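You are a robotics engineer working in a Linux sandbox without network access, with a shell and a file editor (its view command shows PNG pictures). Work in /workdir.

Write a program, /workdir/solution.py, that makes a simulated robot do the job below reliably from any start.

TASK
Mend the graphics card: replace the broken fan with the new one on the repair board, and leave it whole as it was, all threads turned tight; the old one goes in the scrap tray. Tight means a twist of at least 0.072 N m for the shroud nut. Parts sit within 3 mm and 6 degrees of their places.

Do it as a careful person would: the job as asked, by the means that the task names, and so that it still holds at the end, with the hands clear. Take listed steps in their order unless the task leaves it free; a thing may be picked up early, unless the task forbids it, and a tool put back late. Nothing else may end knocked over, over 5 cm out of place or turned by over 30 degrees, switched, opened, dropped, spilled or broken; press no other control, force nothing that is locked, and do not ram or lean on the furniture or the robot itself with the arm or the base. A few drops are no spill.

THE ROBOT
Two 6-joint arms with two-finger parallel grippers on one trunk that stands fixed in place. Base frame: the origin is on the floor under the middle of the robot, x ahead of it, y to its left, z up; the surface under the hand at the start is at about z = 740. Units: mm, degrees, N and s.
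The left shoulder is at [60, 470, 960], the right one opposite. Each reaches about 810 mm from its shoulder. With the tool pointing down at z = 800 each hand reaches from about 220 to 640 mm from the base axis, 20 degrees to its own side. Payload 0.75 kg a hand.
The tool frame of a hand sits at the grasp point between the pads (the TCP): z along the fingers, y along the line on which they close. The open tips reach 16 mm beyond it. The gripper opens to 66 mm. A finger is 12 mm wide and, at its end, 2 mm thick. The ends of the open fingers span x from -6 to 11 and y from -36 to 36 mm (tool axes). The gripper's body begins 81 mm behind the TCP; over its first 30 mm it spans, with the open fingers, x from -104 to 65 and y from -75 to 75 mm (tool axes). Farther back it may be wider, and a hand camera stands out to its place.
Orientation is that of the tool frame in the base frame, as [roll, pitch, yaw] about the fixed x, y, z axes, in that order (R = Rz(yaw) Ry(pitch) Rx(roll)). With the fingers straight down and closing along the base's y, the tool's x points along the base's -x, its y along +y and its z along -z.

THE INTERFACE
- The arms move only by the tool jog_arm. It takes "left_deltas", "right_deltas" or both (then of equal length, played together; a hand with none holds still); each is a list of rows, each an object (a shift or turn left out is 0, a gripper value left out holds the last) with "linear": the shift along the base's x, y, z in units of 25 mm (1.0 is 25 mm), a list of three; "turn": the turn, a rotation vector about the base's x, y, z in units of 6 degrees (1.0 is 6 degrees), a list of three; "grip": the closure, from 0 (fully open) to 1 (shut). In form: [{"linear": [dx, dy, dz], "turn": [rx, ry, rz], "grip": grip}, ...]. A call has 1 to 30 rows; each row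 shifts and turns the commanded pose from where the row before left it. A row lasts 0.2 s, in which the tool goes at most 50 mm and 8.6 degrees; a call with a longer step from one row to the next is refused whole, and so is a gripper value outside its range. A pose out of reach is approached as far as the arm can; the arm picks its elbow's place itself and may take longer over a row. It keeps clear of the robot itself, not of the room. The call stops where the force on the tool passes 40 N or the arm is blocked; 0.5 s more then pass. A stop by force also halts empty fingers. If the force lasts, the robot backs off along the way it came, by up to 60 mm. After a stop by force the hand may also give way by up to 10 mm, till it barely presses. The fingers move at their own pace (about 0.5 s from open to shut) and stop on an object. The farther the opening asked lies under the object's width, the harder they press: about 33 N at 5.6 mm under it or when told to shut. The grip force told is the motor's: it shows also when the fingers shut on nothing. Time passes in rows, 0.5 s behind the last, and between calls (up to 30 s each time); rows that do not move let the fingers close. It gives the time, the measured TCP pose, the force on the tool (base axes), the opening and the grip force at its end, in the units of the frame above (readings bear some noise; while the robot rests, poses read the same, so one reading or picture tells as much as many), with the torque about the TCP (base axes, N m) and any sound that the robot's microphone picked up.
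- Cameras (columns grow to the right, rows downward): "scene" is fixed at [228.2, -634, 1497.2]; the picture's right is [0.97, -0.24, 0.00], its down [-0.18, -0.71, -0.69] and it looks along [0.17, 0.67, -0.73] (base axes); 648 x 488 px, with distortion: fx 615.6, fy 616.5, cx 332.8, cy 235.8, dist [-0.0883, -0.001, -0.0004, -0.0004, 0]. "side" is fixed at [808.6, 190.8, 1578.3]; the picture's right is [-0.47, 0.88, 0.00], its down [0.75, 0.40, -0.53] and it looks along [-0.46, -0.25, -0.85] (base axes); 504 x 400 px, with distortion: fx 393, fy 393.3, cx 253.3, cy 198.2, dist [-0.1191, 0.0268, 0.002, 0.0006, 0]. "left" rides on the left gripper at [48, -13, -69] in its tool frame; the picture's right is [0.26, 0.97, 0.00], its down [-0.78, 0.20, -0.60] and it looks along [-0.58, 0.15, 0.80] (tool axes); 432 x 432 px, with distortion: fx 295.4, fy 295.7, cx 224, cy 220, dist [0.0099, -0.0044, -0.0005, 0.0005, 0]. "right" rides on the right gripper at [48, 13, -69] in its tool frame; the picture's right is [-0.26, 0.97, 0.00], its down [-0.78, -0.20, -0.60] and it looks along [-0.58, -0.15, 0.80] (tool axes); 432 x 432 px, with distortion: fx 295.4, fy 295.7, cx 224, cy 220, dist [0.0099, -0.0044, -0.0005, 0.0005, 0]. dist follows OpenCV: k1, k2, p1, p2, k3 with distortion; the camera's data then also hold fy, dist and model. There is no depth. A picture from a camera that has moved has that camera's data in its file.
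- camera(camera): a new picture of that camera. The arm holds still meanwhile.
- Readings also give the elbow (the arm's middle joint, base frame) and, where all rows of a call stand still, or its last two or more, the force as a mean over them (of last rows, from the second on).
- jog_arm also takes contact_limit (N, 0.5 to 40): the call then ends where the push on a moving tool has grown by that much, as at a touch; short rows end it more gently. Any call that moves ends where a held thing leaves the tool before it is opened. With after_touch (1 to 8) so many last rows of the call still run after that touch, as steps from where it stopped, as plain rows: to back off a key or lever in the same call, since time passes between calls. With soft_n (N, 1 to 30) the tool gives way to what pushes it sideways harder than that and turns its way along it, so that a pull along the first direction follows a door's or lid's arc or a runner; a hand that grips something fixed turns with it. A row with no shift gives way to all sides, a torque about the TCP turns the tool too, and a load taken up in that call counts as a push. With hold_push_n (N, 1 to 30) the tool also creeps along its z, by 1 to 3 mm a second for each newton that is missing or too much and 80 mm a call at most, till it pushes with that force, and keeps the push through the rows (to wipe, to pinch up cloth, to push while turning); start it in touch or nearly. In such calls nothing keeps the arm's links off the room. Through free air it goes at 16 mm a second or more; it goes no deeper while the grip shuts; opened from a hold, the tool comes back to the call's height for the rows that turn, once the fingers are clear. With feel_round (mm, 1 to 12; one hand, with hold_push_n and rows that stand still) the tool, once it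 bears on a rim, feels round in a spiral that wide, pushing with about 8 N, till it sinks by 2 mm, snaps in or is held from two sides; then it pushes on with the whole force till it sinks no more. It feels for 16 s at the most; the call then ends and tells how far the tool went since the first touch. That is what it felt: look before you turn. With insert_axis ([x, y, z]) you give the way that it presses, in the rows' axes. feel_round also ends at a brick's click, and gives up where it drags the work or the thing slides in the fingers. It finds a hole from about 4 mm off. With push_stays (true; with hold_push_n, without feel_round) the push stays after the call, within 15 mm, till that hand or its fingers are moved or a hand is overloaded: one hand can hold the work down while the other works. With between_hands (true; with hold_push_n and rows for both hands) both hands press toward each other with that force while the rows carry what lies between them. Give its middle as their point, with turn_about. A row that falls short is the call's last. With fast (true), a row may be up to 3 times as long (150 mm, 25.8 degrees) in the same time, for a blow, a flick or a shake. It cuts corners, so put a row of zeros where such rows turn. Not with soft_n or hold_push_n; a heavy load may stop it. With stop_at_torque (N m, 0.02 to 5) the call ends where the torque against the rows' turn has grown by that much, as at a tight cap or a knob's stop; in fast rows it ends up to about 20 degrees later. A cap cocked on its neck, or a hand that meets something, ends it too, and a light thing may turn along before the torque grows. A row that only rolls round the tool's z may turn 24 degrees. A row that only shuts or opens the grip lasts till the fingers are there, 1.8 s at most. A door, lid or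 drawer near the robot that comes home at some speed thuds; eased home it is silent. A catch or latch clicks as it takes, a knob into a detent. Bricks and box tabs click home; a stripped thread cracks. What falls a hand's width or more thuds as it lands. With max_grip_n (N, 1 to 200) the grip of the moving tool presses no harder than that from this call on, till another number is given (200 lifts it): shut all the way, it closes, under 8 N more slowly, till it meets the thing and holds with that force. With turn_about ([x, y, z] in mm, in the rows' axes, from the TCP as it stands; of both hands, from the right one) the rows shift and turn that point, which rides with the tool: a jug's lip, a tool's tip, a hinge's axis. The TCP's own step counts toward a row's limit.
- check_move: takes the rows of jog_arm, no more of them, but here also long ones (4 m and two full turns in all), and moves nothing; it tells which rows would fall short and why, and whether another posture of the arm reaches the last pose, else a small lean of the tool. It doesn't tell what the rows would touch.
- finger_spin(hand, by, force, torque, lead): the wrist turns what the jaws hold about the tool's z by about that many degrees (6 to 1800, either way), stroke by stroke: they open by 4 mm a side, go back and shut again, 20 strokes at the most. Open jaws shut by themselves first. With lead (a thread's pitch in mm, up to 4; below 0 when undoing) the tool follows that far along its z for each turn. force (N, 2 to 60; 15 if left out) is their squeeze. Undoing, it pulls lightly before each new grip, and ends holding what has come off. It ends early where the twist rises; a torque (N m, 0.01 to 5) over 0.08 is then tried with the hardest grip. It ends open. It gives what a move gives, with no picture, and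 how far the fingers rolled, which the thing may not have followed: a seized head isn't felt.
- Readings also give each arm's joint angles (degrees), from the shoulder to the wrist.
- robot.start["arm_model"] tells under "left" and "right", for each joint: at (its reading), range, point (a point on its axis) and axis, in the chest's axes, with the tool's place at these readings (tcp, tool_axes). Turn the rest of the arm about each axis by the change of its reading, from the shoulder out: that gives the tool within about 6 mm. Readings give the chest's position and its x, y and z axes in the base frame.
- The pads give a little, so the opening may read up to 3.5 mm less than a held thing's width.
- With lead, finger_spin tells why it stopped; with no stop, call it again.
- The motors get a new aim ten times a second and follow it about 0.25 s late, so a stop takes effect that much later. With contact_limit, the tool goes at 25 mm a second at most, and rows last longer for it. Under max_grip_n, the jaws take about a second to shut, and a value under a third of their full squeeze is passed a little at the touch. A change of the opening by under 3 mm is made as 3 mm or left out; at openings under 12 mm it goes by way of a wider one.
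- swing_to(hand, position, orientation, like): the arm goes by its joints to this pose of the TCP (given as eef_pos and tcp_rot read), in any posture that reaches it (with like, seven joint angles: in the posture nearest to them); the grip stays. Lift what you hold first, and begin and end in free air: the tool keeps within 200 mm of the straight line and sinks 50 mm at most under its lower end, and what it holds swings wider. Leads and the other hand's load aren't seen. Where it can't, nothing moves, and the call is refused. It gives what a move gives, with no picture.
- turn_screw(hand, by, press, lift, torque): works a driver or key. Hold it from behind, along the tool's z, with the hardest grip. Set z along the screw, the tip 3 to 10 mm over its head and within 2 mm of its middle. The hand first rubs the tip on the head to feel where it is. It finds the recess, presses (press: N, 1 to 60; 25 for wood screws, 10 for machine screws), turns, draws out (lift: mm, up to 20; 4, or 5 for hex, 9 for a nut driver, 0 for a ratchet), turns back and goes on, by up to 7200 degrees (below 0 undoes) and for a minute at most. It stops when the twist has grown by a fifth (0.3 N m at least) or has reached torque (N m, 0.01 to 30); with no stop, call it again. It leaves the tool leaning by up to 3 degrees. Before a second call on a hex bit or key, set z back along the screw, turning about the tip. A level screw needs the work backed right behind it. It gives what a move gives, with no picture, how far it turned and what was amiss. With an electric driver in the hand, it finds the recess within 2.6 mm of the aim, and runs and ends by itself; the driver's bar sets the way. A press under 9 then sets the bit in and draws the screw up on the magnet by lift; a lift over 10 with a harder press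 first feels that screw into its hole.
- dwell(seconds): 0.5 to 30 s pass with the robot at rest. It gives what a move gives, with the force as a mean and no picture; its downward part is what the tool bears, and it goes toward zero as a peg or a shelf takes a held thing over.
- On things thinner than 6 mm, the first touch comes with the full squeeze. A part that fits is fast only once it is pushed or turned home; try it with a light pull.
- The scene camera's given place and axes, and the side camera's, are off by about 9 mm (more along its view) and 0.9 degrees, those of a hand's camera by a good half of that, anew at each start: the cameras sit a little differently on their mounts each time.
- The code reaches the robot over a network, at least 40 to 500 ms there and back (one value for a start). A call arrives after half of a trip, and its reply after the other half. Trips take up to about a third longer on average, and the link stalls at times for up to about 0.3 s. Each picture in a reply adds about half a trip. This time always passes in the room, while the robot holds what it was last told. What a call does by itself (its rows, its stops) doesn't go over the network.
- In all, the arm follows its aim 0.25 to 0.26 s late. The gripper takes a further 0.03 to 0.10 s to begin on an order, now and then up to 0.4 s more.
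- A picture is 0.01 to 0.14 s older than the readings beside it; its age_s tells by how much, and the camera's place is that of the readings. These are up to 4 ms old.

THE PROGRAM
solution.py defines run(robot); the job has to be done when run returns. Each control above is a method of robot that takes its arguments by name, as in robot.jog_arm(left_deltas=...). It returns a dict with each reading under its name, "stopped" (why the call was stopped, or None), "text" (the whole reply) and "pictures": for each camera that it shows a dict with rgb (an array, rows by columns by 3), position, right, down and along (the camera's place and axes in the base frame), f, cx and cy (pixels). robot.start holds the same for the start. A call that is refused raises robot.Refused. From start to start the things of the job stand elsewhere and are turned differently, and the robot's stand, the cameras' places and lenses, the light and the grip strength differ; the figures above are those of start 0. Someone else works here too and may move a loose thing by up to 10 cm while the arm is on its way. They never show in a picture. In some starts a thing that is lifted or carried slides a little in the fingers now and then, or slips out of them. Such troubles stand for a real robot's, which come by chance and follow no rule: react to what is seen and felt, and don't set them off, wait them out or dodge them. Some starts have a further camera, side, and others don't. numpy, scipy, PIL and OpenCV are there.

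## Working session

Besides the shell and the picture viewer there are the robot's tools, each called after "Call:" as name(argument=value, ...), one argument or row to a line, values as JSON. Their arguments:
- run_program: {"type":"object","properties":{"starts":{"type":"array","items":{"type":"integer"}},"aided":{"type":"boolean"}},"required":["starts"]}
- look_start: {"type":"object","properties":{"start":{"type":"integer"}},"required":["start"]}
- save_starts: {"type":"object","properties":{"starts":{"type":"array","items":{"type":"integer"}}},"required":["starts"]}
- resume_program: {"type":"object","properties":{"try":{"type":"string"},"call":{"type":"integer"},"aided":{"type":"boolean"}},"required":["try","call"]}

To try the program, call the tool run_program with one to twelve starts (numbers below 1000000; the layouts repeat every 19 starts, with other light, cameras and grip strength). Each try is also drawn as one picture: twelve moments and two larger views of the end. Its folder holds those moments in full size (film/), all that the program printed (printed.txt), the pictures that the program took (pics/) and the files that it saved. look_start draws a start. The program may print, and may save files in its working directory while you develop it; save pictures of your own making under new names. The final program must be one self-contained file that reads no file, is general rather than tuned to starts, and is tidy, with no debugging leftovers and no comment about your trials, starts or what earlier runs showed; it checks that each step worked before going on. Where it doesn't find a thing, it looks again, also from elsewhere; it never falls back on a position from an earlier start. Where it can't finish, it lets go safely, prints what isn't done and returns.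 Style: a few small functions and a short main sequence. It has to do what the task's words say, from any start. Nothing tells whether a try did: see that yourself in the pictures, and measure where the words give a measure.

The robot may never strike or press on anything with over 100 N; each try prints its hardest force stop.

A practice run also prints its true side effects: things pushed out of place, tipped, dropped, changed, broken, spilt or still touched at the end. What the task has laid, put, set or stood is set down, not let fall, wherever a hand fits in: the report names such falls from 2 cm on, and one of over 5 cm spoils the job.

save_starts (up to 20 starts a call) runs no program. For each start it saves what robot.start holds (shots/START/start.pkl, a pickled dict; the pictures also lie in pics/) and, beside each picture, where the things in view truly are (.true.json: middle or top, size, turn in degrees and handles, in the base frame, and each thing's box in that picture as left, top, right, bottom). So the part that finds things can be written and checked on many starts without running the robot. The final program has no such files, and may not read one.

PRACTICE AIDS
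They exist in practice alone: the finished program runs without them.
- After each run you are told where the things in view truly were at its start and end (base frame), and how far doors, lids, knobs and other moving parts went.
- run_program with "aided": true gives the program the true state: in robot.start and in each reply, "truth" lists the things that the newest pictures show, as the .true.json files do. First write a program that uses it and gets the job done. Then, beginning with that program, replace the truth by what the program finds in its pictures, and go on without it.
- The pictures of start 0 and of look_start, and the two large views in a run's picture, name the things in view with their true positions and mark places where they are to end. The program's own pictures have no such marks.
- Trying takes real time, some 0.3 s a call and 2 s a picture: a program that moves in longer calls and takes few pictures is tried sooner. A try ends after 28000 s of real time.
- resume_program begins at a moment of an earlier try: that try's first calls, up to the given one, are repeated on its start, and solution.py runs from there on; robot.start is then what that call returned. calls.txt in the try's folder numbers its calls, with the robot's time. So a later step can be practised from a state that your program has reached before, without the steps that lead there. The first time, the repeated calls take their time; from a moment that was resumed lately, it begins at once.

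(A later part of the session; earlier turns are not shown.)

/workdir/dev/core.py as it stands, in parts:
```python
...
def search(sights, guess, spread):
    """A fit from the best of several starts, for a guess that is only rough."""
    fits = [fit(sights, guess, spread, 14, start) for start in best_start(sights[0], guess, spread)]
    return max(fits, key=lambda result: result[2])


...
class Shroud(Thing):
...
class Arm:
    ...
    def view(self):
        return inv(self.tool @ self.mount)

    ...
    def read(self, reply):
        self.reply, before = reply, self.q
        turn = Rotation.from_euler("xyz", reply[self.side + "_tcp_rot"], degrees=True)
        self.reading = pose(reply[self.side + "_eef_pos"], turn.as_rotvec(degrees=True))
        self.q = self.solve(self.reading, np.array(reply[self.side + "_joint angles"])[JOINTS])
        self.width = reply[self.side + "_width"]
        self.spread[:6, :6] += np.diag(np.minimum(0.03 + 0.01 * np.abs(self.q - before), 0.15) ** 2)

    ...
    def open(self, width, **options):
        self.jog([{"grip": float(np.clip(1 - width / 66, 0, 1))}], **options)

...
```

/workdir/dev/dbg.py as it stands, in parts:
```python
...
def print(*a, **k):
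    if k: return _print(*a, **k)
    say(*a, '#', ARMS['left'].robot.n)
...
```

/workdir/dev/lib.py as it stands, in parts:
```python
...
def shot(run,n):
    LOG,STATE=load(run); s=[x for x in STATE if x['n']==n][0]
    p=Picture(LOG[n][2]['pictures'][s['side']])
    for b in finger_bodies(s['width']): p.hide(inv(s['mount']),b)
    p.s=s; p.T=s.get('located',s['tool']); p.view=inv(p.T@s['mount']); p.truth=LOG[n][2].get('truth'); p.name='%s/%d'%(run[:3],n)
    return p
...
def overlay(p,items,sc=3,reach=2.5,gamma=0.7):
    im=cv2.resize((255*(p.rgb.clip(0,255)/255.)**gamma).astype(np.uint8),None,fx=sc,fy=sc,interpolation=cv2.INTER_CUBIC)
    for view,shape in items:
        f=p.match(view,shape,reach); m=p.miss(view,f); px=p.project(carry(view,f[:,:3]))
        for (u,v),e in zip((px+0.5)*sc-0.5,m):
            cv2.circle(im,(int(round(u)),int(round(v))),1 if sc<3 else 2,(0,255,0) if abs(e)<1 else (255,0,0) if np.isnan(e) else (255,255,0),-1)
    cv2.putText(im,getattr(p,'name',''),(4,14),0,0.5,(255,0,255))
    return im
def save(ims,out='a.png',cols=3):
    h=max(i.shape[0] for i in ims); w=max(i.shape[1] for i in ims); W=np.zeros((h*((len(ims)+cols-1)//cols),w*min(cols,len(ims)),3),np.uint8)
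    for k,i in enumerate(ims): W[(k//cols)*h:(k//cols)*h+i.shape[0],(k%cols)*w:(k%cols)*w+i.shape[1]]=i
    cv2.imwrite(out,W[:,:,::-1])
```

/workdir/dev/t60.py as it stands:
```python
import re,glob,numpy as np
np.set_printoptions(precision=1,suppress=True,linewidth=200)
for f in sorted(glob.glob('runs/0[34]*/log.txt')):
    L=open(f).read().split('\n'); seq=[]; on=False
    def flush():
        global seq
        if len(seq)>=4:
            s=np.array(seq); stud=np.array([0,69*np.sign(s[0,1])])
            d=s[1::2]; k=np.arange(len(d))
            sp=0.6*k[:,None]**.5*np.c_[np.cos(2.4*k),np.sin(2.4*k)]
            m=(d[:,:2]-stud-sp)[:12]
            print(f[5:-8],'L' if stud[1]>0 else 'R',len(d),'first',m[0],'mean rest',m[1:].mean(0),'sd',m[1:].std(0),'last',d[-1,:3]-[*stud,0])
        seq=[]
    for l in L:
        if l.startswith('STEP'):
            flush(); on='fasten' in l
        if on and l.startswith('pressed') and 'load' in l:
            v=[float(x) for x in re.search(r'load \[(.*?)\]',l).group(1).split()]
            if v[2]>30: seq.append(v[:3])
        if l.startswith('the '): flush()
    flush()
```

Call:
run_program(
  starts=[251,269,270,271,272,273,274,275,276,277,278,279],
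  aided=true,
)

```text
start 251: the program ran to its end; ended at 983 s after 647 calls; force stops 0; side effects: none; picture: runs/049_start251/film.png
truly, at the start (base frame, mm): fan shroud middle [393.0, 72.0, 783.0], turned -90.0 degrees; fan middle [391.0, 295.0, 754.0], turned 53.0 degrees; fan middle [393.0, 41.0, 780.0], turned -90.0 degrees; shroud nut middle [393.0, 141.0, 799.0], turned -90.0 degrees; shroud nut middle [393.0, 3.0, 799.0], turned -90.0 degrees; broken fan middle [393.0, 103.0, 780.0], turned -90.0 degrees; scrap tray top [453.0, -163.0, 752.0], turned -90.0 degrees; graphics card middle [389.0, 73.0, 777.0], turned -90.0 degrees; repair board middle [413.0, 72.0, 752.0], turned -90.0 degrees; scrap tray middle [453.0, -163.0, 760.0], turned -90.0 degrees; graphics card leaflet middle [729.0, -24.0, 873.0], turned -79.0 degrees
truly, at the end (base frame, mm): fan shroud middle [393.0, 72.0, 783.0], turned -91.0 degrees; fan middle [393.0, 103.0, 780.0], turned 90.0 degrees; fan middle [392.0, 42.0, 780.0], turned -90.0 degrees; shroud nut middle [393.0, 141.0, 799.0], turned 143.0 degrees; shroud nut middle [393.0, 3.0, 799.0], turned -171.0 degrees; broken fan middle [456.0, -162.0, 758.0], turned -91.0 degrees; scrap tray top [453.0, -163.0, 752.0], turned -90.0 degrees; scrap tray middle [453.0, -163.0, 760.0], turned -90.0 degrees; graphics card middle [389.0, 73.0, 777.0], turned -90.0 degrees; repair board middle [413.0, 72.0, 752.0], turned -90.0 degrees; graphics card leaflet middle [729.0, -24.0, 873.0], turned -79.0 degrees
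the left arm was held up # 247

start 269: the program ran to its end; ended at 1066 s after 624 calls; force stops 0; side effects: none; picture: runs/049_start269/film.png
truly, at the start (base frame, mm): fan shroud middle [443.0, -28.0, 783.0], turned -90.0 degrees; fan middle [371.0, 229.0, 754.0], turned -86.0 degrees; fan middle [443.0, -59.0, 780.0], turned -90.0 degrees; shroud nut middle [443.0, 41.0, 799.0], turned -90.0 degrees; shroud nut middle [443.0, -97.0, 799.0], turned -90.0 degrees; broken fan middle [443.0, 3.0, 780.0], turned -90.0 degrees; scrap tray top [503.0, -263.0, 752.0], turned -90.0 degrees; graphics card middle [439.0, -27.0, 777.0], turned -90.0 degrees; repair board middle [463.0, -28.0, 752.0], turned -90.0 degrees; scrap tray middle [503.0, -263.0, 760.0], turned -90.0 degrees
truly, at the end (base frame, mm): fan shroud middle [443.0, -26.0, 783.0], turned -90.0 degrees; fan middle [443.0, 5.0, 780.0], turned -90.0 degrees; fan middle [443.0, -57.0, 780.0], turned -90.0 degrees; shroud nut middle [443.0, 42.0, 799.0], turned 154.0 degrees; shroud nut middle [443.0, -96.0, 799.0], turned -106.0 degrees; broken fan middle [500.0, -263.0, 758.0], turned -90.0 degrees; scrap tray top [503.0, -262.0, 752.0], turned -90.0 degrees; scrap tray middle [503.0, -262.0, 760.0], turned -90.0 degrees; graphics card middle [439.0, -26.0, 777.0], turned -90.0 degrees; repair board middle [463.0, -27.0, 752.0], turned -90.0 degrees; yellow plug middle [613.0, -727.0, 745.0], turned -90.0 degrees

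start 270: the program ran to its end; ended at 1197 s after 629 calls; force stops 0; side effects: none; picture: runs/049_start270/film.png
truly, at the start (base frame, mm): fan shroud middle [393.0, 72.0, 783.0], turned -90.0 degrees; fan middle [391.0, 295.0, 754.0], turned 53.0 degrees; fan middle [393.0, 41.0, 780.0], turned -90.0 degrees; shroud nut middle [393.0, 141.0, 799.0], turned -90.0 degrees; shroud nut middle [393.0, 3.0, 799.0], turned -90.0 degrees; broken fan middle [393.0, 103.0, 780.0], turned -90.0 degrees; scrap tray top [453.0, -163.0, 752.0], turned -90.0 degrees; graphics card middle [389.0, 73.0, 777.0], turned -90.0 degrees; repair board middle [413.0, 72.0, 752.0], turned -90.0 degrees; scrap tray middle [453.0, -163.0, 760.0], turned -90.0 degrees; graphics card leaflet middle [729.0, -24.0, 873.0], turned -79.0 degrees
truly, at the end (base frame, mm): fan shroud middle [393.0, 72.0, 783.0], turned -90.0 degrees; fan middle [394.0, 103.0, 780.0], turned 90.0 degrees; fan middle [394.0, 40.0, 780.0], turned -90.0 degrees; shroud nut middle [393.0, 141.0, 799.0], turned 156.0 degrees; shroud nut middle [393.0, 3.0, 799.0], turned -168.0 degrees; broken fan middle [455.0, -163.0, 758.0], turned -90.0 degrees; scrap tray top [453.0, -163.0, 752.0], turned -90.0 degrees; scrap tray middle [453.0, -163.0, 760.0], turned -90.0 degrees; graphics card middle [389.0, 73.0, 777.0], turned -90.0 degrees; repair board middle [413.0, 72.0, 752.0], turned -90.0 degrees; graphics card leaflet middle [729.0, -24.0, 873.0], turned -79.0 degrees; yellow plug middle [562.0, -627.0, 745.0], turned -90.0 degrees

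start 271: the program ran to its end; ended at 935 s after 636 calls; force stops 0; side effects: none; picture: runs/049_start271/film.png
truly, at the start (base frame, mm): fan shroud middle [393.0, 22.0, 783.0], turned -90.0 degrees; fan middle [391.0, 253.0, 754.0], turned 130.0 degrees; fan middle [393.0, -9.0, 780.0], turned -90.0 degrees; shroud nut middle [393.0, 91.0, 799.0], turned -90.0 degrees; shroud nut middle [393.0, -47.0, 799.0], turned -90.0 degrees; broken fan middle [393.0, 53.0, 780.0], turned -90.0 degrees; scrap tray top [453.0, -213.0, 752.0], turned -90.0 degrees; scrap tray middle [453.0, -213.0, 760.0], turned -90.0 degrees; graphics card middle [389.0, 23.0, 777.0], turned -90.0 degrees; repair board middle [413.0, 22.0, 752.0], turned -90.0 degrees; graphics card leaflet middle [731.0, 59.0, 873.0], turned -75.0 degrees
truly, at the end (base frame, mm): fan shroud middle [393.0, 22.0, 783.0], turned -90.0 degrees; fan middle [393.0, 53.0, 780.0], turned 90.0 degrees; fan middle [392.0, -8.0, 780.0], turned -90.0 degrees; shroud nut middle [392.0, 91.0, 799.0], turned 161.0 degrees; shroud nut middle [392.0, -47.0, 799.0], turned -116.0 degrees; broken fan middle [455.0, -211.0, 758.0], turned -89.0 degrees; scrap tray top [453.0, -213.0, 752.0], turned -90.0 degrees; scrap tray middle [453.0, -213.0, 760.0], turned -90.0 degrees; graphics card middle [388.0, 23.0, 777.0], turned -90.0 degrees; repair board middle [413.0, 22.0, 752.0], turned -90.0 degrees

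start 272: the program ran to its end; ended at 931 s after 613 calls; force stops 0; side effects: none; picture: runs/049_start272/film.png
truly, at the start (base frame, mm): fan shroud middle [393.0, -78.0, 783.0], turned -90.0 degrees; fan middle [419.0, 149.0, 754.0], turned 145.0 degrees; fan middle [393.0, -109.0, 780.0], turned -90.0 degrees; shroud nut middle [393.0, -9.0, 799.0], turned -90.0 degrees; shroud nut middle [393.0, -147.0, 799.0], turned -90.0 degrees; broken fan middle [393.0, -47.0, 780.0], turned -90.0 degrees; scrap tray top [453.0, -313.0, 752.0], turned -90.0 degrees; graphics card middle [389.0, -77.0, 777.0], turned -90.0 degrees; repair board middle [413.0, -78.0, 752.0], turned -90.0 degrees; scrap tray middle [453.0, -313.0, 760.0], turned -90.0 degrees; graphics card leaflet middle [730.0, 15.0, 873.0], turned -104.0 degrees
truly, at the end (base frame, mm): fan shroud middle [393.0, -80.0, 783.0], turned -90.0 degrees; fan middle [393.0, -48.0, 780.0], turned 180.0 degrees; fan middle [392.0, -110.0, 780.0], turned -90.0 degrees; shroud nut middle [393.0, -10.0, 799.0], turned -115.0 degrees; shroud nut middle [392.0, -148.0, 799.0], turned -108.0 degrees; broken fan middle [458.0, -306.0, 758.0], turned -90.0 degrees; scrap tray top [453.0, -313.0, 752.0], turned -90.0 degrees; scrap tray middle [453.0, -313.0, 760.0], turned -90.0 degrees; graphics card middle [389.0, -78.0, 777.0], turned -90.0 degrees; repair board middle [413.0, -78.0, 752.0], turned -90.0 degrees; graphics card leaflet middle [730.0, 15.0, 873.0], turned -104.0 degrees; yellow plug middle [562.0, -777.0, 745.0], turned -90.0 degrees

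start 273: the program ran to its end; ended at 1149 s after 657 calls; force stops 0; side effects: none; picture: runs/049_start273/film.png
truly, at the start (base frame, mm): fan shroud middle [393.0, 72.0, 783.0], turned -90.0 degrees; fan middle [348.0, 295.0, 754.0], turned -71.0 degrees; fan middle [393.0, 41.0, 780.0], turned -90.0 degrees; shroud nut middle [393.0, 141.0, 799.0], turned -90.0 degrees; shroud nut middle [393.0, 3.0, 799.0], turned -90.0 degrees; broken fan middle [393.0, 103.0, 780.0], turned -90.0 degrees; scrap tray top [453.0, -163.0, 752.0], turned -90.0 degrees; graphics card middle [389.0, 73.0, 777.0], turned -90.0 degrees; repair board middle [413.0, 72.0, 752.0], turned -90.0 degrees; scrap tray middle [453.0, -163.0, 760.0], turned -90.0 degrees; graphics card leaflet middle [723.0, 119.0, 873.0], turned -78.0 degrees
truly, at the end (base frame, mm): fan shroud middle [392.0, 71.0, 783.0], turned -90.0 degrees; fan middle [392.0, 102.0, 780.0], turned -90.0 degrees; fan middle [392.0, 40.0, 780.0], turned -90.0 degrees; shroud nut middle [393.0, 141.0, 799.0], turned 162.0 degrees; shroud nut middle [393.0, 3.0, 799.0], turned -175.0 degrees; broken fan middle [455.0, -161.0, 758.0], turned -90.0 degrees; scrap tray top [453.0, -163.0, 752.0], turned -90.0 degrees; scrap tray middle [453.0, -163.0, 760.0], turned -90.0 degrees; graphics card middle [389.0, 73.0, 777.0], turned -90.0 degrees; repair board middle [413.0, 72.0, 752.0], turned -90.0 degrees; yellow plug middle [562.0, -627.0, 745.0], turned -90.0 degrees; graphics card leaflet middle [723.0, 119.0, 873.0], turned -78.0 degrees
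the new fan is not where it was # 323
the left nut is not tight # 588

start 274: the program ran to its end; ended at 1184 s after 657 calls; force stops 0; side effects: none; picture: runs/049_start274/film.png
truly, at the start (base frame, mm): fan shroud middle [343.0, -128.0, 783.0], turned -90.0 degrees; fan middle [292.0, 160.0, 754.0], turned -15.0 degrees; fan middle [343.0, -159.0, 780.0], turned -90.0 degrees; shroud nut middle [343.0, -59.0, 799.0], turned -90.0 degrees; shroud nut middle [343.0, -197.0, 799.0], turned -90.0 degrees; broken fan middle [343.0, -97.0, 780.0], turned -90.0 degrees; scrap tray top [403.0, -363.0, 752.0], turned -90.0 degrees; graphics card middle [339.0, -127.0, 777.0], turned -90.0 degrees; repair board middle [363.0, -128.0, 752.0], turned -90.0 degrees; graphics card leaflet middle [683.0, -17.0, 873.0], turned -90.0 degrees; scrap tray middle [403.0, -363.0, 760.0], turned -90.0 degrees
truly, at the end (base frame, mm): fan shroud middle [343.0, -128.0, 783.0], turned -90.0 degrees; fan middle [343.0, -98.0, 780.0], turned 0.0 degrees; fan middle [342.0, -160.0, 780.0], turned -91.0 degrees; shroud nut middle [343.0, -60.0, 799.0], turned -114.0 degrees; shroud nut middle [343.0, -198.0, 799.0], turned -112.0 degrees; broken fan middle [403.0, -364.0, 758.0], turned -90.0 degrees; scrap tray top [403.0, -363.0, 752.0], turned -90.0 degrees; scrap tray middle [403.0, -363.0, 760.0], turned -90.0 degrees; graphics card middle [339.0, -128.0, 777.0], turned -90.0 degrees; repair board middle [363.0, -128.0, 752.0], turned -90.0 degrees; graphics card leaflet middle [683.0, -17.0, 873.0], turned -90.0 degrees; yellow plug middle [512.0, -827.0, 745.0], turned -90.0 degrees

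start 275: the program ran to its end; ended at 1040 s after 651 calls; force stops 0; side effects: none; picture: runs/049_start275/film.png
truly, at the start (base frame, mm): fan shroud middle [343.0, 22.0, 783.0], turned -90.0 degrees; fan middle [365.0, 238.0, 754.0], turned -73.0 degrees; fan middle [343.0, -9.0, 780.0], turned -90.0 degrees; shroud nut middle [343.0, 91.0, 799.0], turned -90.0 degrees; shroud nut middle [343.0, -47.0, 799.0], turned -90.0 degrees; broken fan middle [343.0, 53.0, 780.0], turned -90.0 degrees; scrap tray top [403.0, -213.0, 752.0], turned -90.0 degrees; scrap tray middle [403.0, -213.0, 760.0], turned -90.0 degrees; graphics card middle [339.0, 23.0, 777.0], turned -90.0 degrees; repair board middle [363.0, 22.0, 752.0], turned -90.0 degrees; graphics card leaflet middle [687.0, 28.0, 873.0], turned -81.0 degrees
truly, at the end (base frame, mm): fan shroud middle [344.0, 21.0, 783.0], turned -90.0 degrees; fan middle [343.0, 53.0, 780.0], turned -90.0 degrees; fan middle [343.0, -9.0, 780.0], turned -90.0 degrees; shroud nut middle [343.0, 91.0, 799.0], turned -173.0 degrees; shroud nut middle [343.0, -47.0, 799.0], turned -114.0 degrees; broken fan middle [406.0, -214.0, 758.0], turned -90.0 degrees; scrap tray top [403.0, -213.0, 752.0], turned -90.0 degrees; scrap tray middle [403.0, -213.0, 760.0], turned -90.0 degrees; graphics card middle [339.0, 23.0, 777.0], turned -90.0 degrees; repair board middle [363.0, 22.0, 752.0], turned -90.0 degrees; yellow plug middle [512.0, -677.0, 745.0], turned -90.0 degrees
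the new fan is not where it was # 320

start 276: the program ran to its end; ended at 1153 s after 617 calls; force stops 0; side effects: none; picture: runs/049_start276/film.png
truly, at the start (base frame, mm): fan shroud middle [393.0, 22.0, 783.0], turned -90.0 degrees; fan middle [453.0, 255.0, 754.0], turned -89.0 degrees; fan middle [393.0, -9.0, 780.0], turned -90.0 degrees; shroud nut middle [393.0, 91.0, 799.0], turned -90.0 degrees; shroud nut middle [393.0, -47.0, 799.0], turned -90.0 degrees; broken fan middle [393.0, 53.0, 780.0], turned -90.0 degrees; scrap tray top [453.0, -213.0, 752.0], turned -90.0 degrees; scrap tray middle [453.0, -213.0, 760.0], turned -90.0 degrees; graphics card middle [389.0, 23.0, 777.0], turned -90.0 degrees; repair board middle [413.0, 22.0, 752.0], turned -90.0 degrees; graphics card leaflet middle [739.0, -71.0, 873.0], turned -90.0 degrees
truly, at the end (base frame, mm): fan shroud middle [394.0, 21.0, 783.0], turned -90.0 degrees; fan middle [394.0, 52.0, 780.0], turned -90.0 degrees; fan middle [394.0, -10.0, 780.0], turned -90.0 degrees; shroud nut middle [393.0, 91.0, 799.0], turned 169.0 degrees; shroud nut middle [393.0, -47.0, 799.0], turned -130.0 degrees; broken fan middle [454.0, -213.0, 758.0], turned -90.0 degrees; scrap tray top [453.0, -213.0, 752.0], turned -90.0 degrees; scrap tray middle [453.0, -213.0, 760.0], turned -90.0 degrees; graphics card middle [389.0, 23.0, 777.0], turned -90.0 degrees; repair board middle [413.0, 22.0, 752.0], turned -90.0 degrees; graphics card leaflet middle [739.0, -71.0, 873.0], turned -90.0 degrees

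start 277: the program ran to its end; ended at 1133 s after 620 calls; force stops 0; side effects: none; picture: runs/049_start277/film.png
truly, at the start (base frame, mm): fan shroud middle [293.0, -28.0, 783.0], turned -90.0 degrees; fan middle [336.0, 174.0, 754.0], turned -84.0 degrees; fan middle [293.0, -59.0, 780.0], turned -90.0 degrees; shroud nut middle [293.0, 41.0, 799.0], turned -90.0 degrees; shroud nut middle [293.0, -97.0, 799.0], turned -90.0 degrees; broken fan middle [293.0, 3.0, 780.0], turned -90.0 degrees; scrap tray top [353.0, -263.0, 752.0], turned -90.0 degrees; graphics card middle [289.0, -27.0, 777.0], turned -90.0 degrees; scrap tray middle [353.0, -263.0, 760.0], turned -90.0 degrees; repair board middle [313.0, -28.0, 752.0], turned -90.0 degrees; graphics card leaflet middle [613.0, -99.0, 873.0], turned -85.0 degrees
truly, at the end (base frame, mm): fan shroud middle [292.0, -27.0, 783.0], turned -90.0 degrees; fan middle [292.0, 3.0, 780.0], turned -90.0 degrees; fan middle [292.0, -59.0, 780.0], turned -90.0 degrees; shroud nut middle [293.0, 41.0, 799.0], turned -178.0 degrees; shroud nut middle [292.0, -97.0, 799.0], turned -115.0 degrees; broken fan middle [354.0, -263.0, 758.0], turned -90.0 degrees; scrap tray top [353.0, -263.0, 752.0], turned -90.0 degrees; scrap tray middle [353.0, -263.0, 760.0], turned -90.0 degrees; graphics card middle [289.0, -27.0, 777.0], turned -90.0 degrees; repair board middle [313.0, -28.0, 752.0], turned -90.0 degrees; graphics card leaflet middle [613.0, -99.0, 873.0], turned -85.0 degrees; yellow plug middle [462.0, -727.0, 745.0], turned -90.0 degrees

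start 278: the program ran to its end; ended at 1166 s after 626 calls; force stops 0; side effects: none; picture: runs/049_start278/film.png
truly, at the start (base frame, mm): fan shroud middle [393.0, -28.0, 783.0], turned -90.0 degrees; fan middle [330.0, 203.0, 754.0], turned 46.0 degrees; fan middle [393.0, -59.0, 780.0], turned -90.0 degrees; shroud nut middle [393.0, 41.0, 799.0], turned -90.0 degrees; shroud nut middle [393.0, -97.0, 799.0], turned -90.0 degrees; broken fan middle [393.0, 3.0, 780.0], turned -90.0 degrees; scrap tray top [453.0, -263.0, 752.0], turned -90.0 degrees; scrap tray middle [453.0, -263.0, 760.0], turned -90.0 degrees; graphics card middle [389.0, -27.0, 777.0], turned -90.0 degrees; repair board middle [413.0, -28.0, 752.0], turned -90.0 degrees
truly, at the end (base frame, mm): fan shroud middle [393.0, -28.0, 783.0], turned -90.0 degrees; fan middle [392.0, 3.0, 780.0], turned 90.0 degrees; fan middle [393.0, -59.0, 780.0], turned -90.0 degrees; shroud nut middle [393.0, 41.0, 799.0], turned -174.0 degrees; shroud nut middle [393.0, -97.0, 799.0], turned -113.0 degrees; broken fan middle [455.0, -262.0, 758.0], turned -90.0 degrees; scrap tray top [453.0, -263.0, 752.0], turned -90.0 degrees; scrap tray middle [453.0, -263.0, 760.0], turned -90.0 degrees; graphics card middle [389.0, -27.0, 777.0], turned -90.0 degrees; repair board middle [413.0, -28.0, 752.0], turned -90.0 degrees; yellow plug middle [563.0, -727.0, 745.0], turned -90.0 degrees; graphics card leaflet middle [725.0, 27.0, 873.0], turned -86.0 degrees

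start 279: the program ran to its end; ended at 964 s after 657 calls; force stops 0; side effects: none; picture: runs/049_start279/film.png
truly, at the start (base frame, mm): fan shroud middle [393.0, -78.0, 783.0], turned -90.0 degrees; fan middle [460.0, 139.0, 754.0], turned 105.0 degrees; fan middle [393.0, -109.0, 780.0], turned -90.0 degrees; shroud nut middle [393.0, -9.0, 799.0], turned -90.0 degrees; shroud nut middle [393.0, -147.0, 799.0], turned -90.0 degrees; broken fan middle [393.0, -47.0, 780.0], turned -90.0 degrees; scrap tray top [453.0, -313.0, 752.0], turned -90.0 degrees; scrap tray middle [453.0, -313.0, 760.0], turned -90.0 degrees; graphics card middle [389.0, -77.0, 777.0], turned -90.0 degrees; repair board middle [413.0, -78.0, 752.0], turned -90.0 degrees; graphics card leaflet middle [741.0, -128.0, 873.0], turned -95.0 degrees
truly, at the end (base frame, mm): fan shroud middle [394.0, -79.0, 783.0], turned -90.0 degrees; fan middle [393.0, -47.0, 780.0], turned 90.0 degrees; fan middle [394.0, -109.0, 780.0], turned -90.0 degrees; shroud nut middle [393.0, -9.0, 799.0], turned -108.0 degrees; shroud nut middle [393.0, -147.0, 799.0], turned -106.0 degrees; broken fan middle [451.0, -313.0, 758.0], turned -90.0 degrees; scrap tray top [453.0, -313.0, 752.0], turned -90.0 degrees; scrap tray middle [453.0, -313.0, 760.0], turned -90.0 degrees; graphics card middle [389.0, -77.0, 777.0], turned -90.0 degrees; repair board middle [413.0, -78.0, 752.0], turned -90.0 degrees; yellow plug middle [562.0, -777.0, 745.0], turned -90.0 degrees
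```

```bash
cd /workdir && cp dev/core.py dev/core_v12.py; cp dev/job.py dev/job_v12.py; grep -B6 -A6 "held up" runs/049_start251/log.txt | cut -c1-200; echo; grep -B9 -A8 "not tight" runs/049_start273/log.txt | cut -c1-200; python3 dev/t60.py | grep -E "^04[579]"; cat > dev/t67.py <<'E'
import re,glob,ast
for f in sorted(glob.glob('runs/049*/log.txt')):
    for blk in open(f).read().split('STEP')[1:]:
        if 'fasten' not in blk[:20]: continue
        k=0 if 'left' in blk[:25] else 1; out=[]; stop=''
        for l in blk.split('\n'):
            m=re.search(r"stop_at_torque': ([\d.]+).*row (\d+)",l)
            if m: stop='S%.2f/r%s'%(float(m.group(1)),m.group(2))
            if l.startswith('rolled'):
                t=ast.literal_eval(l[l.rindex('[('):]); t=sorted(t,key=lambda a:-a[1]); t=t[0] if k==0 else t[-1]
                out.append('%s %d'%(stop,t[3])); stop=''
        print(f[9:17],'LR'[k],len(out),'|'.join(out[-4:]))
E
python3 dev/t67.py
```

```text
  refit shroud # 242 0.96 by [ 0.01  0.01 -0.04 -0.08  0.07 -0.02] at [-0.    0.02 27.97] [(392, 72, 783, -90, 0)]
  held  shroud # 245 0.99 by [ 0.08 -0.05  0.01  0.01 -0.04  0.01] [(392, 72, 783, -90, 0)]
  tips shroud 4.0 sank [ 0.96 -0.02  1.25]
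  spot shroud [95. 95.]
  # 247 jog_arm {} ['stopped in row 7 (left hand): the held thing left the tool; the commanded pose is now the measured one']
  HELD [  1.31 -13.81  88.8 ] (3, 6) [-1.13  0.32 -3.32]
the left arm was held up # 247
pressed left # 249 tool [  1.78 -13.5   92.04] roll 40.6 w 22.8 z 841.5 F [2.0, -2.1, -5.1] 0.03 []
  refit shroud # 254 0.64 by [ 3.47  1.45  0.56 -1.06 -0.14 -2.  ] at [  94.43 -236.46    0.56] [(393, 73, 783, -90, 0)]
  refit shroud # 254 0.90 by [-0.54 -0.64  0.33 -0.17 -0.04 -0.29] at [  6.46 -17.64   0.33] [(393, 73, 783, -90, 0)]
  refit shroud # 254 1.00 by [ 1.66  0.73  0.55  0.04  0.11 -0.22] at [ 1.66  0.73 28.55] [(393, 73, 783, -90, 0)]
  refit shroud # 254 0.55 by [0.78 0.01 0.51 0.13 0.02 0.42] at [ 1.78 31.   28.51] [(393, 73, 783, -90, 0)]
  refit shroud # 254 0.62 by [ 3.61 -0.41  1.04  2.86 -0.94 -0.05] at [  79.62 -200.31   29.04] [(393, 73, 783, -90, 0)]

pressed left # 557 tool [ -0.46 -67.44  91.75] roll 14.3 w 28.3 z 842.0 F [3.7, -2.6, -4.3] 0.01 []
STEP 11 fasten left nut # 559 t 924.4 cpu 78
  locate left # 563 True 80 0.70 1 jump [ 3.35  2.77  2.21 -0.04 -0.52 -1.39]
  locate left # 568 True 71 0.71 1 jump [-0.41  1.94 -0.11 -0.08  0.04  0.18]
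  # 578 jog_arm {'stop_at_torque': 0.08} ['stopped in row 28 (left hand): the torque grew by the amount asked; the commanded pose is now the measured one']
rolled left # 578 tool [ 4.65 75.07 65.95] roll 96.4 w 12.5 z 814.0 F [-0.2, 0.5, 0.3] -0.06 [(391, 140, 808, -92, 3), (394, 2, 804, -174, 3)]
rolled left # 581 tool [ 3.78 73.71 65.56] roll 125.2 w 12.7 z 813.5 F [-2.6, 1.7, 0.5] 0.03 [(389, 141, 806, -121, 6), (392, 3, 802, -174, 6)]
rolled left # 584 tool [ 2.89 71.51 65.36] roll 154.4 w 12.7 z 813.3 F [-0.3, -1.6, -0.3] 0.1 [(388, 141, 806, -151, 6), (391, 3, 803, -174, 6)]
pressed left # 586 tool [ 3.72 72.35 94.52] roll 153.6 w 27.8 z 842.2 F [-0.2, 0.2, -6.2] 0.02 []
the left nut is not tight # 588
  locate left # 594 True 66 0.62 1 jump [-0.62 -2.87 -2.59 -0.34  0.18 -0.11]
  locate left # 596 True 59 0.60 7 jump [-0.25  1.65 -0.65 -0.09  0.12  0.41]
rolled left # 606 tool [ 5.12 71.89 64.43] roll 132.7 w 14.3 z 815.8 F [5.2, -2.8, 0.7] -0.05 [(392, 141, 803, -86, 0), (393, 3, 800, -175, 0)]
rolled left # 613 tool [ 2.92 71.58 65.47] roll 132.1 w 14.6 z 816.7 F [0.3, 0.5, 0.0] 0.05 [(393, 141, 802, -24, 0), (393, 3, 799, -175, 0)]
rolled left # 621 tool [ 2.72 71.61 65.08] roll 132.7 w 14.3 z 816.4 F [1.3, -1.4, 0.0] -0.04 [(392, 141, 802, 41, 0), (393, 3, 799, -175, 0)]
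rolled left # 628 tool [ 3.06 71.41 65.91] roll 132.2 w 14.3 z 817.2 F [-1.5, 1.7, -0.8] 0.06 [(393, 141, 801, 105, 0), (393, 3, 799, -175, 0)]
rolled left # 635 tool [ 2.45 71.6  63.82] roll 132.3 w 14.3 z 815.1 F [-0.4, 1.0, -2.0] 0.02 [(393, 141, 800, 167, 0), (393, 3, 799, -175, 0)]
rolled left # 642 tool [ 3.51 71.61 64.68] roll 132.8 w 14.3 z 816.0 F [0.4, -0.4, 0.3] 0.02 [(392, 141, 800, -132, 1), (393, 3, 800, -175, 1)]
045_start250 L 2 first [0.7 0.7] mean rest [ 0.3 -1.2] sd [0. 0.] last [-0.1 -0.8 44.9]
045_start252 L 2 first [-0.4 -1.5] mean rest [ 1.8 -1.1] sd [0. 0.] last [ 1.4 -0.7 43. ]
045_start255 L 2 first [1.1 2.5] mean rest [0.1 0.4] sd [0. 0.] last [-0.3  0.8 43. ]
047_start259 R 2 first [1.  1.8] mean rest [ 0.3 -0. ] sd [0. 0.] last [-0.1  0.4 43.6]
047_start261 R 13 first [0.9 1. ] mean rest [-0.  -0.3] sd [0.8 1.2] last [-0.1  1.5 54. ]
047_start265 R 3 first [-0.2 -0.7] mean rest [ 0.4 -0.9] sd [1.1 1. ] last [ 1.5 -0.8 44.6]
047_start266 L 2 first [0.1 1.6] mean rest [ 0.1 -1. ] sd [0. 0.] last [-0.4 -0.6 45.7]
start251 R 9  -158| -95|S0.08/r10 -169|S0.10/r3 -171
start251 L 9  177| -121|S0.08/r11 144|S0.10/r8 143
start269 R 9  -91| -28|S0.08/r11 -103|S0.10/r5 -106
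start269 L 9  -163| -102|S0.08/r12 154|S0.10/r3 154
start270 R 9  -150| -87|S0.08/r9 -163|S0.10/r5 -168
start270 L 9  177| -120|S0.08/r9 160|S0.10/r12 156
start271 R 9  -93| -32|S0.08/r10 -115|S0.10/r3 -116
start271 L 9  -169| -106|S0.08/r10 163|S0.10/r4 161
start272 R 9  -92| -30|S0.08/r10 -105|S0.10/r4 -108
start272 L 9  -80| -16|S0.08/r13 -115|S0.10/r3 -115
start273 R 9  -47| 11|S0.08/r19 -171|S0.10/r3 -173
start273 L 11  167| -132|S0.08/r7 162|S0.10/r3 162
start274 R 9  -87| -24|S0.08/r10 -110|S0.10/r4 -112
start274 L 9  -80| -14|S0.08/r11 -111|S0.10/r4 -114
start275 R 9  -89| -28|S0.08/r9 -112|S0.10/r3 -115
start275 L 9  -155| -91|S0.08/r11 -170|S0.10/r4 -173
start276 R 9  -89| -29|S0.08/r11 -130|S0.10/r3 -130
start276 L 9  -163| -104|S0.08/r10 169|S0.10/r3 169
start277 R 9  -82| -20|S0.08/r12 -115|S0.10/r7 -115
start277 L 9  -156| -93|S0.08/r11 -176|S0.10/r3 -178
start278 R 9  -98| -38|S0.08/r8 -105|S0.10/r6 -113
start278 L 9  -160| -98|S0.08/r10 -173|S0.10/r3 -174
start279 R 9  -76| -15|S0.08/r10 -105|S0.10/r3 -106
start279 L 9  -86| -22|S0.08/r11 -104|S0.10/r4 -108
```

```bash
cd /workdir && awk '/STEP 8/,/STEP 11/' runs/049_start273/log.txt | cut -c1-190 | grep -vE "held  |choose"; cat > dev/t68.py <<'E'
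exec(open('/workdir/dev/lib.py').read())
run='049_start273'; sh=Shroud('s'); ims=[]
for n in (563,568,594,596):
    p=shot(run,n); print(n,p.T[:3,3],p.s['things']['shroud'][:3,3],p.s['errors'],np.sqrt(np.diag(p.s['spread'])),[(t['name'],t['centre'],t['yaw'],t['tilt']) for t in p.truth if t['name'] in('fan shroud','graphics card')])
    ims.append(overlay(p,[(p.view@p.s['things']['shroud'],sh.shape)],sc=2))
save(ims,'/workdir/a.png',2)
E
python3 dev/t68.py
```

```text
STEP 8 install left nut # 398 t 653.4 cpu 71
  locate left # 402 True 127 1.00 1 jump [-0.18  0.02  0.11  0.03  0.02 -0.01]
  refit left nut # 402 0.70 by [ 0.46 -0.43 -0.53  0.04  0.02  0.  ] at [ -0.13 124.97  -4.5 ] [(392, 198, 758, 172, 0), (471, 46, 758, -169, 0)]
  locate left # 405 True 120 1.00 1 jump [ 0.34  0.46  0.3  -0.03 -0.02  0.08]
  refit left nut # 405 0.68 by [ 0.05 -0.06  0.35  0.02 -0.03 -0.  ] at [ -0.09 124.91  -4.15] [(392, 198, 758, 172, 0), (471, 46, 758, -169, 0)]
  locate left # 407 True 46 0.98 1 jump [-0.12  0.48 -0.04  0.    0.01  0.04]
  refit left nut # 407 0.60 by [-0.1   0.22  0.87 -0.14 -0.02 -0.  ] at [ -0.2  125.13  -3.28] [(392, 198, 758, 172, 0), (471, 46, 758, -169, 0)]
  tips left nut 7.5 sank [-0.03  0.72  0.14]
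  locate left # 413 True 90 1.00 1 jump [-0.2  -0.65 -0.15  0.05  0.05 -0.09]
  locate left # 418 True 65 1.00 1 jump [ 0.38 -0.94  0.25 -0.1  -0.07 -0.02]
  locate left # 420 True 66 1.00 1 jump [-0.44  0.54 -0.46  0.05  0.04  0.07]
pressed left # 423 load [ 3.45 69.02 46.32 -0.08  0.17 -0.22] roll 45.0 w 14.3 z 818.9 F [-0.9, 2.1, 11.9] -0.1 [(396, 142, 806, 171, 0), (471, 46, 758, -169, 0)]
  locate left # 425 True 64 1.00 1 jump [-0.08 -0.05  0.45 -0.04 -0.03  0.05]
  locate left # 428 True 64 1.00 1 jump [ 0.09  0.   -0.43  0.05  0.03 -0.02]
pressed left # 430 load [ 0.18 67.95 44.02  0.04 -0.17  0.11] roll 43.4 w 14.3 z 816.1 F [0.9, -0.5, 6.3] 0.0 [(393, 141, 804, 170, 0), (471, 46, 758, -169, 0)]
  locate left # 432 True 63 1.00 1 jump [ 0.08  0.61 -0.17  0.01  0.03  0.13]
  locate left # 436 True 99 0.96 1 jump [-0.01 -0.5   0.26 -0.03 -0.01 -0.05]
  refit left nut # 436 0.68 by [ 0.16  0.04 -0.13 -0.07  0.5  -0.  ] at [ 0.21 68.72 43.96] [(393, 141, 803, 170, 0), (471, 46, 758, -169, 0)]
STEP 9 install right nut # 438 t 706.0 cpu 74
  locate left # 441 False 21 1.00 1 jump [0. 0. 0. 0. 0. 0.]
  refit right nut # 441 0.70 by [ 0.17  1.48 -0.24  0.05 -0.03  0.  ] at [ 78.05 -26.13  -2.83] [(393, 141, 803, 170, 0), (471, 46, 758, -169, 0)]
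  locate left # 443 False 5 1.00 1 jump [0. 0. 0. 0. 0. 0.]
  refit right nut # 443 0.70 by [-0.36 -0.98  0.39  0.07 -0.07 -0.  ] at [ 77.7  -27.1   -2.41] [(393, 141, 803, 170, 0), (471, 46, 758, -169, 0)]
  locate left # 445 False 0 0.00 7 jump [0. 0. 0. 0. 0. 0.]
  refit right nut # 445 0.62 by [-0.34 -0.86  0.66 -0.06 -0.08 -0.  ] at [ 77.36 -27.94  -1.72] [(393, 141, 803, 170, 0), (471, 46, 758, -169, 0)]
  tips right nut 10.2 sank [ 1.52 -0.79  3.09]
  locate left # 451 False 11 0.92 1 jump [0. 0. 0. 0. 0. 0.]
  locate left # 457 True 47 1.00 1 jump [ 0.08  0.39 -0.33  0.04  0.01  0.03]
  locate left # 459 True 43 1.00 1 jump [ 0.29 -0.38  0.15 -0.04 -0.02 -0.02]
pressed left # 465 load [  4.31 -68.83  46.93  -0.14  -0.23   0.08] roll 37.1 w 14.3 z 824.7 F [-0.4, 2.4, 9.7] -0.09 [(393, 141, 803, 170, 0), (397, 4, 807, -167, 1)]
  locate left # 467 True 41 1.00 1 jump [ 0.07  0.01  0.44 -0.01 -0.03 -0.02]
  locate left # 469 True 42 1.00 1 jump [-0.89  0.82 -0.17  0.06  0.06  0.05]
pressed left # 472 load [ -0.42 -68.5   44.69  -0.02   0.08  -0.22] roll 37.5 w 14.3 z 821.9 F [-2.6, 4.4, 6.1] -0.05 [(393, 141, 803, 170, 0), (393, 3, 803, -167, 0)]
  locate left # 474 True 39 1.00 1 jump [ 0.78 -0.08 -0.3   0.05 -0.   -0.05]
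  locate left # 478 True 48 0.87 1 jump [-0.48 -1.27 -0.05 -0.02  0.02 -0.17]
  refit right nut # 478 0.67 by [-0.08 -0.17  0.11  1.33 -0.58  0.  ] at [  0.44 -68.83  44.38] [(393, 141, 803, 170, 0), (393, 3, 803, -167, 0)]
STEP 10 fasten right nut # 480 t 761.8 cpu 77
  locate left # 483 True 55 0.89 1 jump [ 0.18  0.17 -0.36  0.03 -0.01 -0.01]
  locate left # 486 True 47 0.85 1 jump [-0.12 -0.25  0.42 -0.03 -0.03 -0.01]
rolled left # 495 tool [ -0.93 -68.86  67.89] roll 132.7 w 14.3 z 818.3 F [-3.5, 4.4, 0.2] 0.02 [(393, 141, 803, 170, 0), (393, 3, 803, -105, 0)]
rolled left # 504 tool [ -0.69 -68.95  65.85] roll 132.7 w 14.3 z 816.2 F [-7.1, 8.9, 0.4] 0.05 [(393, 141, 803, 170, 0), (393, 3, 802, -43, 0)]
rolled left # 512 tool [  0.55 -69.45  66.03] roll 132.9 w 14.6 z 816.3 F [6.1, -8.2, 8.1] -0.02 [(393, 141, 803, 170, 0), (393, 3, 802, 20, 0)]
rolled left # 519 tool [ -0.53 -69.28  65.26] roll 132.8 w 14.6 z 815.5 F [-2.6, 3.2, 1.3] 0.03 [(393, 141, 803, 170, 0), (393, 3, 801, 82, 0)]
rolled left # 526 tool [ -0.22 -69.27  62.44] roll 132.8 w 14.3 z 812.8 F [3.0, -5.5, 4.0] 0.01 [(393, 141, 803, 170, 0), (393, 3, 801, 146, 0)]
rolled left # 535 tool [ -1.23 -69.05  61.22] roll 132.6 w 14.3 z 811.6 F [-2.0, 1.6, 0.8] 0.0 [(388, 141, 810, 172, 2), (393, 3, 801, -47, 2)]
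rolled left # 545 tool [ -0.8  -68.97  60.68] roll 132.4 w 14.3 z 811.0 F [2.7, -3.7, 4.6] 0.04 [(387, 141, 810, 172, 2), (393, 4, 800, 11, 2)]
  # 552 jog_arm {'stop_at_torque': 0.08} ['stopped in row 19 (left hand): the torque grew by the amount asked; the commanded pose is now the measured one']
rolled left # 552 tool [ -0.07 -68.48  61.63] roll 15.4 w 14.3 z 811.9 F [1.4, -2.7, 0.1] -0.2 [(387, 141, 809, 172, 2), (393, 4, 800, -171, 2)]
  # 555 jog_arm {'stop_at_torque': 0.1} ['stopped in row 3 (left hand): the torque grew by the amount asked; the commanded pose is now the measured one']
rolled left # 555 tool [  0.01 -68.38  61.61] roll 16.2 w 14.3 z 811.9 F [2.2, -1.9, -0.1] -0.11 [(388, 142, 810, 172, 2), (393, 4, 800, -173, 2)]
pressed left # 557 tool [ -0.46 -67.44  91.75] roll 14.3 w 28.3 z 842.0 F [3.7, -2.6, -4.3] 0.01 []
STEP 11 fasten left nut # 559 t 924.4 cpu 78
563 [  3.71  70.84 112.78] [ 0.66 -0.47 28.27] [   0.16    0.1    -0.38   -4.42    1.89   -0.48 -398.29  -73.9  -750.61   -1.2 ] [0.96 0.47 0.63 0.35 0.47 0.75 7.39 2.1  1.66 0.95] [('fan shroud', [389.0, 72.0, 786.0], -88.0, 2), ('graphics card', [386.0, 74.0, 781.0], -88.0, 2)]
568 [ 0.   70.25 85.12] [ 0.66 -0.47 28.27] [  -0.15   -0.13   -0.41   -4.79    1.76   -2.03 -398.16  -73.06 -750.45   -1.18] [0.93 0.41 0.54 0.29 0.46 0.44 7.39 2.09 1.65 0.96] [('fan shroud', [389.0, 72.0, 786.0], -88.0, 2), ('graphics card', [386.0, 74.0, 781.0], -88.0, 2)]
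594 [  0.44  65.53 109.92] [ 0.66 -0.47 28.27] [  -0.23   -0.16   -0.32   -4.69    1.67   -2.17 -398.27  -72.85 -750.38   -0.99] [0.93 0.42 0.56 0.32 0.48 0.56 7.39 2.1  1.65 0.96] [('fan shroud', [391.0, 71.0, 786.0], -89.0, 5), ('graphics card', [389.0, 73.0, 780.0], -89.0, 5)]
596 [ 0.27 70.69 84.16] [ 0.66 -0.47 28.27] [  -0.12    0.13   -0.32   -4.28    1.26   -2.21 -398.28  -72.58 -750.6    -1.12] [0.92 0.4  0.55 0.29 0.43 0.44 7.4  2.12 1.65 0.96] [('fan shroud', [391.0, 71.0, 786.0], -89.0, 5), ('graphics card', [389.0, 73.0, 780.0], -89.0, 5)]
```

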